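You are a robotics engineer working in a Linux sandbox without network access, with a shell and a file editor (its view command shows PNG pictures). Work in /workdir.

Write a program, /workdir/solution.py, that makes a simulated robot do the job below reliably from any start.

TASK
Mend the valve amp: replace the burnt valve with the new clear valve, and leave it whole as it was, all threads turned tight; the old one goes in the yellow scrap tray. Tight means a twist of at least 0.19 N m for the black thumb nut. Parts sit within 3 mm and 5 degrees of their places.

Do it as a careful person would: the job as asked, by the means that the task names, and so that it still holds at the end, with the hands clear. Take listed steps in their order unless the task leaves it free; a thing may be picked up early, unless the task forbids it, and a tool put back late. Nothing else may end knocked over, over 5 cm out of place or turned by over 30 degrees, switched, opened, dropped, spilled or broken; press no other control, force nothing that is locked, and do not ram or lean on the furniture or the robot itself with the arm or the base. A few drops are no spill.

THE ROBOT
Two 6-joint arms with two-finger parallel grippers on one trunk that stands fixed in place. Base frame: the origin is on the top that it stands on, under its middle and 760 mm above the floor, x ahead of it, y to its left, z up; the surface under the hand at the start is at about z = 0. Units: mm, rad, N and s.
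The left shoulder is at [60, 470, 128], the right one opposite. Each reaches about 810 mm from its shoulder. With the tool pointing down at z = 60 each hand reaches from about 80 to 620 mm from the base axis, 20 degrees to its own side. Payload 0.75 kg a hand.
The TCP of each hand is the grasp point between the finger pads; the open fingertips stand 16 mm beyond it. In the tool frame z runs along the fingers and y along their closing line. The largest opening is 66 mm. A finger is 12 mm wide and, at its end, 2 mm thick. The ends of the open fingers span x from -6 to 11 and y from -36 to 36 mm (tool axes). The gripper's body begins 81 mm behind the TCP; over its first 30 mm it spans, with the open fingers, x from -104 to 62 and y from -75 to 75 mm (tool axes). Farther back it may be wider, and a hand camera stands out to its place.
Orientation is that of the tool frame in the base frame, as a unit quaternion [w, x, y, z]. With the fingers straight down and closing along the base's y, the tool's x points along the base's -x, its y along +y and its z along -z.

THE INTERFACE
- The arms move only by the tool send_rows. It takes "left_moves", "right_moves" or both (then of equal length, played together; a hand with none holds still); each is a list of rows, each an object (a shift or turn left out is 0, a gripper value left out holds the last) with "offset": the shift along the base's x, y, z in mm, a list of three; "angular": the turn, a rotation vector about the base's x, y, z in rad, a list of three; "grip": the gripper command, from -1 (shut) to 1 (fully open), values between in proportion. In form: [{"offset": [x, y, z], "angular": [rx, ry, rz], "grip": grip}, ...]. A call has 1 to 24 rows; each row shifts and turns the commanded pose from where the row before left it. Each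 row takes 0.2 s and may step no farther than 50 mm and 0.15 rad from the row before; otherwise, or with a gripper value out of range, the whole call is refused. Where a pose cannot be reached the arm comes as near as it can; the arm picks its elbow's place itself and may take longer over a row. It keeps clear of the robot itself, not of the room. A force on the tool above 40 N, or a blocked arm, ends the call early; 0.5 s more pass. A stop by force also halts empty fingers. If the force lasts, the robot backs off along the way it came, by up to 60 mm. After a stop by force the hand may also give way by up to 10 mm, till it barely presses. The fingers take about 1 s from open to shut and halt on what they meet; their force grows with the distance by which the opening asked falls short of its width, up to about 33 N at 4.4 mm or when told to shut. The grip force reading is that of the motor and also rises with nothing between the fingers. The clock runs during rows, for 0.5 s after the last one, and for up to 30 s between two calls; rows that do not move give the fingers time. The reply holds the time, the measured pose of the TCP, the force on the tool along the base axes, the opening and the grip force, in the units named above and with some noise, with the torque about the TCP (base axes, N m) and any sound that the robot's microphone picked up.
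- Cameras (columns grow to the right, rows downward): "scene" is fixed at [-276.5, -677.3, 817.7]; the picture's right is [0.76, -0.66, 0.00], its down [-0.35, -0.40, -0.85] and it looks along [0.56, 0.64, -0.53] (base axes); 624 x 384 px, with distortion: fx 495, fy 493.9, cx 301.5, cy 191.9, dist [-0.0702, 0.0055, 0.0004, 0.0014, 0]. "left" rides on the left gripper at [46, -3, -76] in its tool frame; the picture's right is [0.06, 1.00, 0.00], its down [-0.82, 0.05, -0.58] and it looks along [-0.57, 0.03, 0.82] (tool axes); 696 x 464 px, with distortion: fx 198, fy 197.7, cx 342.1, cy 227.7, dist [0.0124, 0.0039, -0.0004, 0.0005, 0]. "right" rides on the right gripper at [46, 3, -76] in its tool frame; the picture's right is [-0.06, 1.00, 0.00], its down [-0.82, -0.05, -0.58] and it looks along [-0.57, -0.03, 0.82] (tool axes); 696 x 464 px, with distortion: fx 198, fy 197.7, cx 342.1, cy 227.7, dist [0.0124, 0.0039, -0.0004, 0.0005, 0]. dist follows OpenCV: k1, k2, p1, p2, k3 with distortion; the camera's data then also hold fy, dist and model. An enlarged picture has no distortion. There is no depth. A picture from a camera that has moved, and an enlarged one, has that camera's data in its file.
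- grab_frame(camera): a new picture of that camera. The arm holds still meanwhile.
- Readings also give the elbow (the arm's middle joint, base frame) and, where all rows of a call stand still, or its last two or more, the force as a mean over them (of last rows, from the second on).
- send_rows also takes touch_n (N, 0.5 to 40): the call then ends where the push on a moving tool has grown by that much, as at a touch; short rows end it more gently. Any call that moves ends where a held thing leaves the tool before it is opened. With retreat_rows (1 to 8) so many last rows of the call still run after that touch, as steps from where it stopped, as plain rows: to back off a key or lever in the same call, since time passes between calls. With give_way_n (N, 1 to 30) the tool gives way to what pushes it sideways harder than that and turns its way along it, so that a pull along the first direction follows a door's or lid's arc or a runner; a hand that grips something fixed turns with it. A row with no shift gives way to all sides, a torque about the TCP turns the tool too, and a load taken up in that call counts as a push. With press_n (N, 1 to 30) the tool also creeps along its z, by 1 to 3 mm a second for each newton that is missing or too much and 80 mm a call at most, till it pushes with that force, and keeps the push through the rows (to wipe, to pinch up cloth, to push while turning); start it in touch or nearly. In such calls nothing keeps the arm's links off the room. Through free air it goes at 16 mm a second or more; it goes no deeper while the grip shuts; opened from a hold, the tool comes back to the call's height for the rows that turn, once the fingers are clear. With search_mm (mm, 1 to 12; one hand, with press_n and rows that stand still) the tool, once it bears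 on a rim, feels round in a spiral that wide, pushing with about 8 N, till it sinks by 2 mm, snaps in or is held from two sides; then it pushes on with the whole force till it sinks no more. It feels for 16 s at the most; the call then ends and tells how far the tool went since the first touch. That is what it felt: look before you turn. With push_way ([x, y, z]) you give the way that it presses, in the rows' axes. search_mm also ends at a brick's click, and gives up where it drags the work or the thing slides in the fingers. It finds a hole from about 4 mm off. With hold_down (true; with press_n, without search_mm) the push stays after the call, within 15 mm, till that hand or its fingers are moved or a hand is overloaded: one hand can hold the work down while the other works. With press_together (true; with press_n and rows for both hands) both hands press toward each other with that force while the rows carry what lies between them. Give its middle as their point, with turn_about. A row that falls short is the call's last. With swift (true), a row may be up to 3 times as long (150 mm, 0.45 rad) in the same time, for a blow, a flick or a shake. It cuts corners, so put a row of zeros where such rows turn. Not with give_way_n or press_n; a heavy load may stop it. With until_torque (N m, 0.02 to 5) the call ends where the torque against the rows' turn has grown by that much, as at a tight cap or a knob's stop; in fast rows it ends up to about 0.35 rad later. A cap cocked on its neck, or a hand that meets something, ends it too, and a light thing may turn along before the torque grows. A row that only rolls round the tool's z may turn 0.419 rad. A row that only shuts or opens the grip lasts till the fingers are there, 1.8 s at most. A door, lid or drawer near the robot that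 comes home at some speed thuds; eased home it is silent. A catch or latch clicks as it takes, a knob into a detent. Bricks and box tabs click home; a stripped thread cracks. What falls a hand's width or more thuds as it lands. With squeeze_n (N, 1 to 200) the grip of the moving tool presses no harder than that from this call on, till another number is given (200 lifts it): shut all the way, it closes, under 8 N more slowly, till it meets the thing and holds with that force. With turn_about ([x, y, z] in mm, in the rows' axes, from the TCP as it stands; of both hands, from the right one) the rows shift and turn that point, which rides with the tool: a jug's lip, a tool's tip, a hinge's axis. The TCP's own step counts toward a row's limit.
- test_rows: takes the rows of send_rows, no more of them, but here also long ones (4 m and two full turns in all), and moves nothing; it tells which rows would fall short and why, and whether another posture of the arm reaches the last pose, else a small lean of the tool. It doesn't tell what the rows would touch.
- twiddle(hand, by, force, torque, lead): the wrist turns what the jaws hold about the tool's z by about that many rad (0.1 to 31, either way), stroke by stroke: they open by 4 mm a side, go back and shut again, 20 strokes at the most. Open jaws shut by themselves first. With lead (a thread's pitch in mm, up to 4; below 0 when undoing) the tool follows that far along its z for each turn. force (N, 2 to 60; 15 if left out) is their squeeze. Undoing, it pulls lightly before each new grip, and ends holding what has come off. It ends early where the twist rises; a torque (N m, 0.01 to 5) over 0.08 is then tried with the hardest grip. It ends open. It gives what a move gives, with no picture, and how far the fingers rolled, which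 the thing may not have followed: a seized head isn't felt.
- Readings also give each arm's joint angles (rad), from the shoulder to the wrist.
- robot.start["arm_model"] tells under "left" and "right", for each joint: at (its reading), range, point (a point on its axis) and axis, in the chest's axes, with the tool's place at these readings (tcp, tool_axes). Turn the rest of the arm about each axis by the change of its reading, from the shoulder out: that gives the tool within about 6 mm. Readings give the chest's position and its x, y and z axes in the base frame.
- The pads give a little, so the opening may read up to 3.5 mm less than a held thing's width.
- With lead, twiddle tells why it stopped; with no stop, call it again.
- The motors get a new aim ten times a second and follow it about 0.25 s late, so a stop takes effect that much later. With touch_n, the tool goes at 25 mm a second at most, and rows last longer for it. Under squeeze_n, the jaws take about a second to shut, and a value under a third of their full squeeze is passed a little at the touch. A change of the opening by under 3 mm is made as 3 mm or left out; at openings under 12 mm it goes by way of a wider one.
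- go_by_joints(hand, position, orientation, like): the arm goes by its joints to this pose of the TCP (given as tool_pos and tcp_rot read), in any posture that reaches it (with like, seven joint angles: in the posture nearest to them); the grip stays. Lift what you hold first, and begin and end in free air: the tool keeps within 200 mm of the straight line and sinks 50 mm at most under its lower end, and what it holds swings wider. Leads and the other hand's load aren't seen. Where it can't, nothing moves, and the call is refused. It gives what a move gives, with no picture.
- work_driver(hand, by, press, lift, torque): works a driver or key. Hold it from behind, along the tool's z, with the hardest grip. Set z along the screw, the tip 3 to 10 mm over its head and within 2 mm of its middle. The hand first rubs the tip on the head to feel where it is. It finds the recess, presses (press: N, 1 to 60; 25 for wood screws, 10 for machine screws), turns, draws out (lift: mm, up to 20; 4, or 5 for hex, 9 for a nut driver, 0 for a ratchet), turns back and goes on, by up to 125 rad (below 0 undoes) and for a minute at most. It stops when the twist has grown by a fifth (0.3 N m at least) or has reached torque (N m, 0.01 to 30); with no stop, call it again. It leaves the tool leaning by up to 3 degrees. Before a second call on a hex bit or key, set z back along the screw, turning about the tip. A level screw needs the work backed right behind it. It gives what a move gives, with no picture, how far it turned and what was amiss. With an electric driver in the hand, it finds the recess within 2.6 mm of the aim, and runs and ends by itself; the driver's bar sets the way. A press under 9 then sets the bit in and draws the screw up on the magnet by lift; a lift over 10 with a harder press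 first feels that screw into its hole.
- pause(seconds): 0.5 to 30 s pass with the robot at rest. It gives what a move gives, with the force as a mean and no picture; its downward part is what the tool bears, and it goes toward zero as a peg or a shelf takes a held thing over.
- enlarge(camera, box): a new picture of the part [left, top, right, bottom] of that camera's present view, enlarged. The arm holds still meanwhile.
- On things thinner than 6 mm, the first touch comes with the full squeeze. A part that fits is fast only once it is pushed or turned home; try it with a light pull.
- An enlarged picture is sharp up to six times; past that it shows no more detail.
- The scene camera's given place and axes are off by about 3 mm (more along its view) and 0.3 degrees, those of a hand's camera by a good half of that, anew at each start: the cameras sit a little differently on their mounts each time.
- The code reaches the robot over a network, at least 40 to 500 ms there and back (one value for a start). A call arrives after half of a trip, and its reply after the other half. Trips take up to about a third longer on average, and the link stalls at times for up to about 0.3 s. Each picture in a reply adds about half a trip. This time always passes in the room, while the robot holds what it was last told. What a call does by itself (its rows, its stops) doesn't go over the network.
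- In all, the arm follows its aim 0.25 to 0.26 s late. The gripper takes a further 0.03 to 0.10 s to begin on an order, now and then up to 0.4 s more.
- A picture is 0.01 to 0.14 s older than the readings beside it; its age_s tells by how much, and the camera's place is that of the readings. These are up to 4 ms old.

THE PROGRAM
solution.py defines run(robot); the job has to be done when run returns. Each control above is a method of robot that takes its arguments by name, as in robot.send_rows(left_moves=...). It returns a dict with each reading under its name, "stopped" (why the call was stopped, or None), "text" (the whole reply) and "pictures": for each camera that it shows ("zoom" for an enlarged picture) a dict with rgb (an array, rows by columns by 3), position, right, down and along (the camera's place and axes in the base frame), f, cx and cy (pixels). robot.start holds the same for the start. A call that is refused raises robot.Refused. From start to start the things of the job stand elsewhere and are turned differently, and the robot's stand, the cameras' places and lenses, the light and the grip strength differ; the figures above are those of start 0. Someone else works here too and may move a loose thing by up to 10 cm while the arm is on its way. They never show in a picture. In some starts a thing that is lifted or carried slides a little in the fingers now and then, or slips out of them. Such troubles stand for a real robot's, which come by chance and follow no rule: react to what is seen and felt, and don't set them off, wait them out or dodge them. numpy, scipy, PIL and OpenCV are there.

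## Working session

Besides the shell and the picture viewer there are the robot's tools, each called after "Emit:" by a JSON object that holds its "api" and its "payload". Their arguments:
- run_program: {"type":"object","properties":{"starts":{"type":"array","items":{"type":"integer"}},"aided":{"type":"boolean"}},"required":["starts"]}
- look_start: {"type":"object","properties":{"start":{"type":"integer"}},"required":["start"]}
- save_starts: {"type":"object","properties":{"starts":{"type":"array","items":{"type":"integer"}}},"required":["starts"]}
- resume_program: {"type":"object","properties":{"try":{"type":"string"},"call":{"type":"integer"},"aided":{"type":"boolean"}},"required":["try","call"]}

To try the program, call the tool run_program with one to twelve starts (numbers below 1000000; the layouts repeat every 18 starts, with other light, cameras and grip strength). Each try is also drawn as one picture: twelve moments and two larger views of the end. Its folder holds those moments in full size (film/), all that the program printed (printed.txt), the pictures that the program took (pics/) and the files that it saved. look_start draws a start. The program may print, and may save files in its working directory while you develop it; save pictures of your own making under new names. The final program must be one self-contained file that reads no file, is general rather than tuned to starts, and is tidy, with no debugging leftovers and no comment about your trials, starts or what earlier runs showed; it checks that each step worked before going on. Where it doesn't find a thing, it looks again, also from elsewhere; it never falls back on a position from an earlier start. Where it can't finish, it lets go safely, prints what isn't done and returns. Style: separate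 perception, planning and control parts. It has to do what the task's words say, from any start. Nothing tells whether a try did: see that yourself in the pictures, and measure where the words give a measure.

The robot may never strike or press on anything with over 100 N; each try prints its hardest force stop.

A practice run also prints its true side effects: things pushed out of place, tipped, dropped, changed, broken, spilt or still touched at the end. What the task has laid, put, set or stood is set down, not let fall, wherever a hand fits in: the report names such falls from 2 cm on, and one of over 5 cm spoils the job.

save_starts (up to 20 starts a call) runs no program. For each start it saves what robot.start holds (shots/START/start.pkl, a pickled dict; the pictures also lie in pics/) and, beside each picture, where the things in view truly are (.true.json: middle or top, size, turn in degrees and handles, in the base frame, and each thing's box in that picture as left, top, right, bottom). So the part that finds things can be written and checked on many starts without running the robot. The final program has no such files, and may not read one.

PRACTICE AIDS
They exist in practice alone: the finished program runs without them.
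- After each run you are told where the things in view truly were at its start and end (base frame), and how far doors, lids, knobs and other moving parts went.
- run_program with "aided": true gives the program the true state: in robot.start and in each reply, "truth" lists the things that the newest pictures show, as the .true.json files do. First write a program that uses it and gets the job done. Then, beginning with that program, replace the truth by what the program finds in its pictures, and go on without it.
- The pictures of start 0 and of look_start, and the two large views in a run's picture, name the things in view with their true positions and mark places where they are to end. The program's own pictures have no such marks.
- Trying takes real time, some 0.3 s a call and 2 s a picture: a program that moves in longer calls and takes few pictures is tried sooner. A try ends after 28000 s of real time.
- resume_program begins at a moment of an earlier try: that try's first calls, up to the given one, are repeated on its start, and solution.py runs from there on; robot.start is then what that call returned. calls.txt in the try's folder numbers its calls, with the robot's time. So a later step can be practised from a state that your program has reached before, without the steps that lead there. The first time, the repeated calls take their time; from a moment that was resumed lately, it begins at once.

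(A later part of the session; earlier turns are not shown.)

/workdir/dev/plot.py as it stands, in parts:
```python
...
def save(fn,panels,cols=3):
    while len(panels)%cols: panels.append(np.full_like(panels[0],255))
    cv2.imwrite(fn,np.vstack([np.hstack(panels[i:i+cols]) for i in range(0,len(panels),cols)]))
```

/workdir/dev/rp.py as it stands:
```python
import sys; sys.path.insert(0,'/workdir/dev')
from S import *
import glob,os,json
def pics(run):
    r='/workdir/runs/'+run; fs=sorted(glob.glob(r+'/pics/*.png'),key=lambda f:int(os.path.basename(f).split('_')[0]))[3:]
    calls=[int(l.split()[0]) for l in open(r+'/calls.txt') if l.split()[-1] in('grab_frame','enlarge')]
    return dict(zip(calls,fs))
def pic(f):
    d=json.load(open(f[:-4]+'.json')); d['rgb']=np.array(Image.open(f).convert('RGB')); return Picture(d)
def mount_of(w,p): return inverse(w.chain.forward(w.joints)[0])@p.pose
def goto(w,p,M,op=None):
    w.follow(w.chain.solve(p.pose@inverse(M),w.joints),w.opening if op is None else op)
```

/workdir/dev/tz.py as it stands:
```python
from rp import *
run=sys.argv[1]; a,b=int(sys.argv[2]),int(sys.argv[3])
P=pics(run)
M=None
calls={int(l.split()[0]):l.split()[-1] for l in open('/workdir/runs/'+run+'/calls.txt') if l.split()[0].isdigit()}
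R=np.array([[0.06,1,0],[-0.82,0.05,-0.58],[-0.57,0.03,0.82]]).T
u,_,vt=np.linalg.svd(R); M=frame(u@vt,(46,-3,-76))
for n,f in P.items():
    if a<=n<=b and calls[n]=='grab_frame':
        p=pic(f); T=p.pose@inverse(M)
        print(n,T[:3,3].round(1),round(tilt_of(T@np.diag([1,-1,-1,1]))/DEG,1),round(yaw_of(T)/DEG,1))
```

View /workdir/runs/100_start284/film.png

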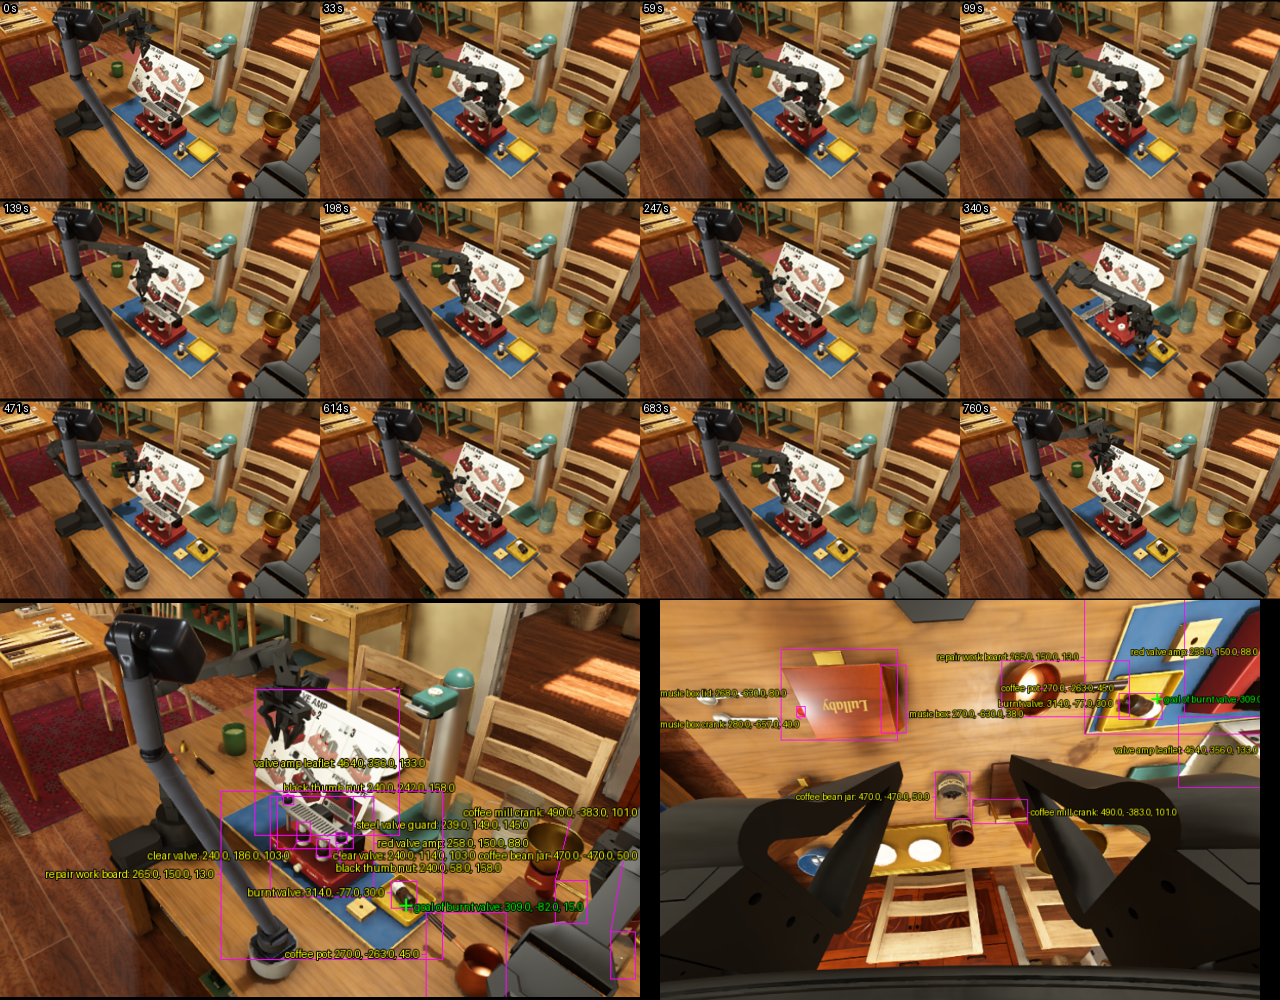

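```bash
cd /workdir/dev && python tz.py 100_start284 0 900 | cut -c1-150 | awk 'NR>0' > /tmp/t284.txt; wc -l /tmp/t284.txt; head -3 /tmp/t284.txt; python tz.py 100_start284 110 145 | cut -c1-150; echo ...; python tz.py 100_start284 195 220 | cut -c1-150; echo ...; python tz.py 100_start284 440 520 | cut -c1-150; cat mp.py
```

```text
98 /tmp/t284.txt
4 [246.5 161.9 322.1] 1.5 -0.2
5 [246.5 161.9 322.1] 1.5 -0.2
7 [264.5 297.6 333.6] 1.1 -4.0
112 [243.4 243.6 173.1] 1.0 146.3
119 [243.8 244.1 173.5] 1.3 146.4
125 [243.6 244.5 173.6] 1.7 146.7
132 [243.1 244.7 175.4] 1.6 146.1
138 [244.4 244.2 175.3] 1.7 146.7
...
198 [241.7 119.3 129.5] 1.0 -64.4
214 [243.5 118.1 178. ] 1.9 -64.3
216 [301.  -56.5 193.9] 17.9 -69.4
218 [309.2 -88.1 130. ] 19.5 -114.5
...
442 [241.7  60.6 174.6] 1.3 47.9
458 [243.1  64.1 210.7] 1.4 -27.7
462 [263.8 421.5  64.4] 1.4 -19.9
466 [264.7 422.1  31.3] 1.5 -19.8
470 [268.7 422.7  63.8] 1.5 -20.0
472 [242.  245.3 208.6] 1.5 -49.7
475 [242.  249.5 186.6] 1.5 -49.9
484 [242.2 247.3 177.4] 1.8 -48.6
490 [243.1 248.3 214.4] 1.3 -49.6
494 [242.6 249.4 180. ] 1.1 -49.5
499 [242.5 244.7 179.5] 1.0 112.1
505 [242.5 245.8 179. ] 1.2 112.1
512 [241.7 246.  177.2] 1.8 112.3
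520 [241.4 245.1 176.3] 1.4 111.3
from rp import *
# mp.py run size calls... : montage of the program's own pictures
P=pics(sys.argv[1]); a,b=int(sys.argv[2]),int(sys.argv[3]); out=[]
step=int(sys.argv[4]) if len(sys.argv)>4 else 1
for n in [k for k in P if a<=k<=b][::step][:12]:
    im=cv2.resize(np.array(Image.open(P[n]).convert('RGB')),(464,310),interpolation=cv2.INTER_AREA); cv2.putText(im,str(n),(2,14),0,0.5,(255,255,0)); out.append(im)
while len(out)%4: out.append(np.zeros((310,464,3),np.uint8))
Image.fromarray(np.vstack([np.hstack(out[i:i+4]) for i in range(0,len(out),4)])).save('/workdir/v/n.png')
```

```bash
cd /workdir && cat /tmp/t284.txt | tr '\n' ';' | fold -w 200; echo; ls runs/100_start284 runs/100_start284/pics | grep -v json | tr '\n' ' ' | fold -w 200
```

```text
4 [246.5 161.9 322.1] 1.5 -0.2;5 [246.5 161.9 322.1] 1.5 -0.2;7 [264.5 297.6 333.6] 1.1 -4.0;9 [223.5  97.1 329. ] 4.5 -8.8;10 [223.5  96.9 328.7] 4.5 -8.8;13 [242.8  66.5 206.2] 1.6 -64.1;17 [242.8  
62.7 173.4] 1.1 -64.7;21 [244.4  61.4 175. ] 1.7 131.8;34 [244.9  60.6 175.1] 1.5 132.1;43 [244.9  60.9 177.4] 1.2 132.1;50 [245.2  59.5 177.5] 1.2 132.0;60 [245.3  59.  179.6] 0.8 131.8;67 [244.3  60
.8 178.7] 1.1 131.8;73 [244.3  59.9 179.9] 0.9 132.0;81 [243.9  57.5 222.8] 0.9 98.0;85 [227.5 421.   67.4] 1.0 -21.7;91 [227.3 422.3  66.9] 1.6 -23.9;95 [240.9 250.  202.6] 2.1 -49.6;99 [241.7 247.9 
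173.7] 1.2 -49.7;102 [243.4 245.1 171.9] 1.4 146.2;112 [243.4 243.6 173.1] 1.0 146.3;119 [243.8 244.1 173.5] 1.3 146.4;125 [243.6 244.5 173.6] 1.7 146.7;132 [243.1 244.7 175.4] 1.6 146.1;138 [244.4 24
4.2 175.3] 1.7 146.7;148 [242.8 243.9 178.1] 1.5 146.0;156 [242.5 243.7 216.8] 1.1 112.0;160 [264.6 422.7  65.9] 1.0 -23.0;166 [266.  421.7  64.9] 0.3 -24.4;170 [241.7 155.1 191.6] 1.9 -94.9;173 [243.
9 156.2 159.4] 1.2 -94.5;177 [243.6 156.1 194.2] 1.5 -95.2;181 [263.3 340.3  62.9] 1.3 -5.1;187 [266.9 335.3  68.1] 0.5 -4.9;189 [242.2 158.1 215. ] 1.7 -4.8;194 [240.2 119.  180.6] 1.6 -64.8;198 [241
.7 119.3 129.5] 1.0 -64.4;214 [243.5 118.1 178. ] 1.9 -64.3;216 [301.  -56.5 193.9] 17.9 -69.4;218 [309.2 -88.1 130. ] 19.5 -114.5;224 [304.  -90.1 147.9] 21.0 -115.0;229 [221.2 -30.7 139.1] 1.0 -64.7
;233 [224.1 -26.   77.6] 1.2 -64.5;244 [223.4 -33.4 123.9] 0.4 -64.5;246 [240.8 121.1 164. ] 1.5 -64.7;249 [241.7 118.8 145.8] 1.5 -64.7;258 [243.  117.9 140.3] 1.0 -64.6;261 [240.9 121.4 143.4] 2.0 -
64.6;265 [243.4 119.2 136.5] 1.5 -64.6;274 [242.6 119.6 129. ] 1.1 -64.4;278 [243.5 119.7 188.8] 0.7 -64.1;282 [264.  338.5  68.5] 0.9 -4.8;285 [264.5 338.5  28.6] 1.5 -4.7;294 [264.  336.9  56.2] 1.0
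 -4.8;298 [245.9 155.9 197.7] 1.4 -93.9;300 [242.8 155.1 183.1] 1.1 -94.2;308 [242.7 153.9 180.1] 0.2 -94.8;311 [242.1 156.4 185.3] 0.3 -94.8;320 [243.1 154.7 164.9] 0.5 -94.8;324 [243.2 155.1 204.2] 
0.7 -94.9;327 [223.8 421.6  65. ] 1.4 -19.7;329 [223.8 421.6  65. ] 1.4 -19.7;337 [252.  156.3 328.5] 1.7 -4.7;338 [252.  156.3 328.5] 1.7 -4.7;343 [247.3 339.6  65.9] 0.7 54.8;347 [248.  339.6  31.5]
 1.0 54.1;352 [247.9 337.9  60.1] 0.9 55.0;356 [240.5  62.5 211.6] 2.1 -64.1;359 [245.9  64.6 192.6] 0.9 -64.1;367 [242.8  64.6 181.7] 0.7 -64.0;373 [243.   64.8 213.6] 1.0 -64.4;377 [242.2  64.6 178.
8] 1.2 -64.5;385 [242.   60.8 180.6] 1.1 96.8;392 [243.   59.9 180.7] 0.8 97.0;400 [243.4  60.3 179.7] 1.3 97.4;408 [242.1  60.4 178.9] 1.3 97.2;416 [243.5  59.7 178.5] 1.4 97.0;428 [242.8  61.7 176.4
] 1.6 97.1;434 [242.3  60.3 176. ] 1.6 97.1;442 [241.7  60.6 174.6] 1.3 47.9;458 [243.1  64.1 210.7] 1.4 -27.7;462 [263.8 421.5  64.4] 1.4 -19.9;466 [264.7 422.1  31.3] 1.5 -19.8;470 [268.7 422.7  63.
8] 1.5 -20.0;472 [242.  245.3 208.6] 1.5 -49.7;475 [242.  249.5 186.6] 1.5 -49.9;484 [242.2 247.3 177.4] 1.8 -48.6;490 [243.1 248.3 214.4] 1.3 -49.6;494 [242.6 249.4 180. ] 1.1 -49.5;499 [242.5 244.7 
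179.5] 1.0 112.1;505 [242.5 245.8 179. ] 1.2 112.1;512 [241.7 246.  177.2] 1.8 112.3;520 [241.4 245.1 176.3] 1.4 111.3;526 [241.2 245.4 175.8] 1.6 111.4;533 [241.2 245.2 174.9] 1.6 112.0;540 [241.  24
5.4 172.5] 2.1 111.7;547 [240.1 246.2 172.4] 2.1 63.6;563 [238.2 249.9 202.7] 2.8 -8.2;
runs/100_start284: calls.txt film film.png pics printed.txt solution.py  runs/100_start284/pics: 000_left.png 000_right.png 000_scene.png 005_left.png 006_left.png 008_left.png 011_left.png 012_left.p
ng 016_left.png 017_zoom.png 020_left.png 025_left.png 041_left.png 052_left.png 061_left.png 074_left.png 082_left.png 090_left.png 100_left.png 105_left.png 112_left.png 113_zoom.png 117_left.png 11
8_zoom.png 121_left.png 124_left.png 136_left.png 144_left.png 152_left.png 160_left.png 167_left.png 178_left.png 187_left.png 191_left.png 198_left.png 199_zoom.png 202_left.png 205_left.png 210_lef
t.png 214_left.png 221_left.png 223_left.png 224_zoom.png 225_zoom.png 228_left.png 229_zoom.png 233_left.png 250_left.png 252_left.png 254_left.png 261_left.png 266_left.png 267_zoom.png 270_left.png
 282_left.png 284_left.png 285_zoom.png 287_left.png 288_zoom.png 297_left.png 300_left.png 301_zoom.png 304_left.png 313_left.png 318_left.png 319_zoom.png 322_left.png 325_left.png 335_left.png 339_
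left.png 341_left.png 349_left.png 352_left.png 362_left.png 366_left.png 369_left.png 370_zoom.png 371_left.png 372_zoom.png 380_left.png 381_left.png 382_zoom.png 383_zoom.png 386_left.png 387_zoom.
png 390_left.png 395_left.png 400_left.png 401_zoom.png 403_left.png 404_zoom.png 411_left.png 417_left.png 418_zoom.png 421_left.png 430_left.png 437_left.png 446_left.png 454_left.png 463_left.png 4
75_left.png 481_left.png 490_left.png 506_left.png 507_zoom.png 510_left.png 511_zoom.png 515_left.png 519_left.png 521_left.png 522_zoom.png 524_left.png 525_zoom.png 534_left.png 540_left.png 541_zo
om.png 544_left.png 549_left.png 555_left.png 563_left.png 571_left.png 577_left.png 585_left.png 592_left.png 599_left.png 616_left.png 617_zoom.png 
```

```bash
cd /workdir/dev && python - <<'E'
import cv2,numpy as np
from PIL import Image
o=[]
for n in (112,198,369,380):
    im=np.array(Image.open(f'/workdir/runs/100_start284/pics/{n:03d}_left.png').convert('RGB')); cv2.putText(im,str(n),(4,20),0,0.7,(255,255,0),2); o.append(im)
Image.fromarray(np.vstack([np.hstack(o[:2]),np.hstack(o[2:])])).save('/workdir/v/n.png')
E
sed -n '360,372p' /workdir/runs/100_start284/calls.txt | cut -c1-200
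```

```text
360 476.9 s enlarge
361 478.2 s send_rows
362 479.2 s send_rows
363 480.2 s send_rows
364 481.2 s send_rows
365 483.0 s send_rows
366 484.0 s send_rows
367 484.1 s grab_frame
368 485.2 s send_rows
369 486.4 s send_rows
370 487.3 s go_by_joints
371 488.5 s send_rows
372 489.3 s send_rows
```

View /workdir/v/n.png

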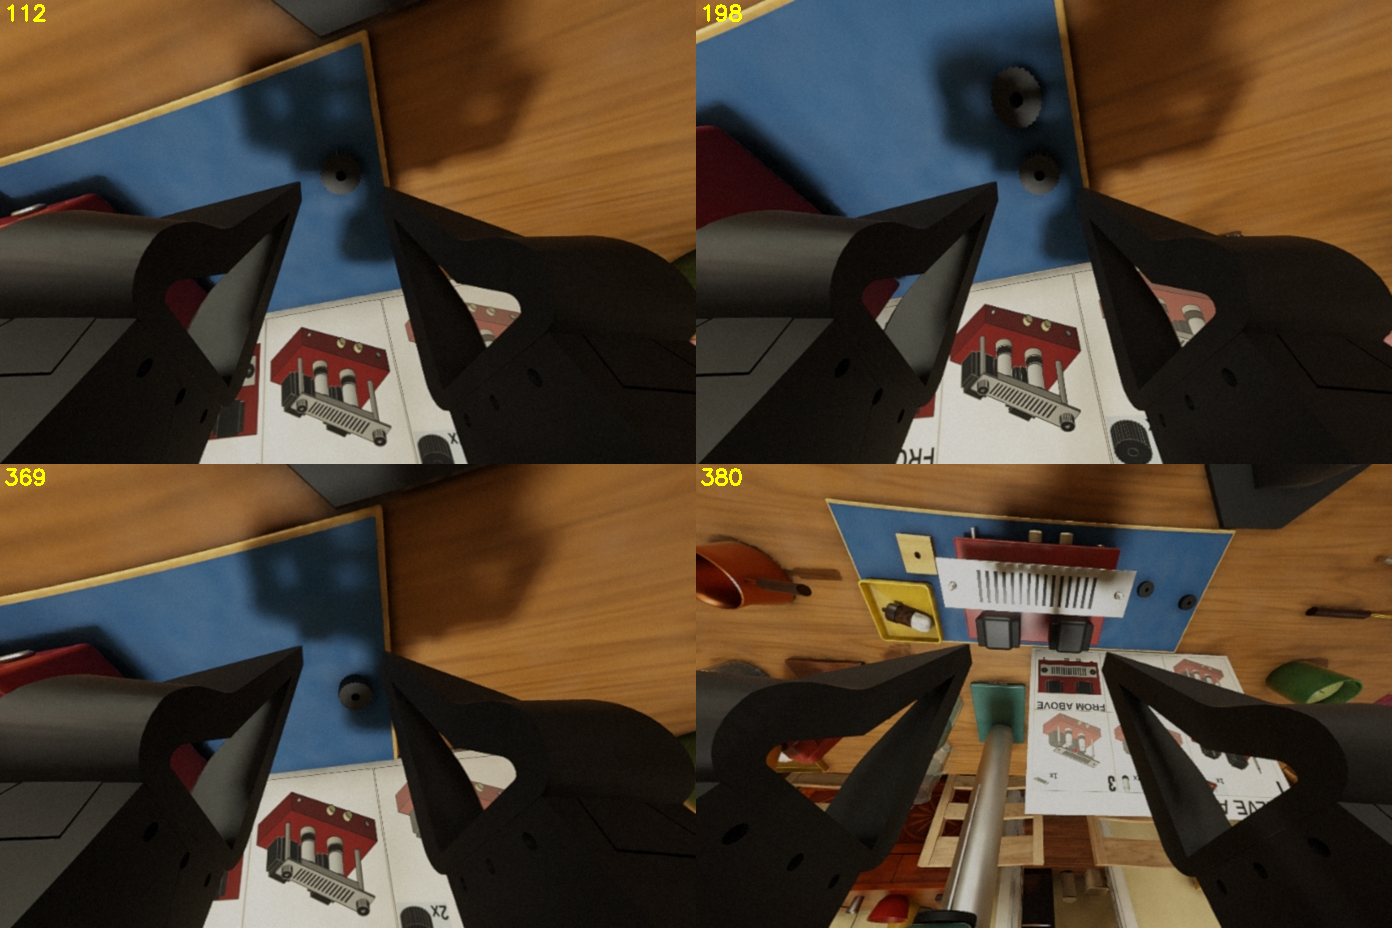

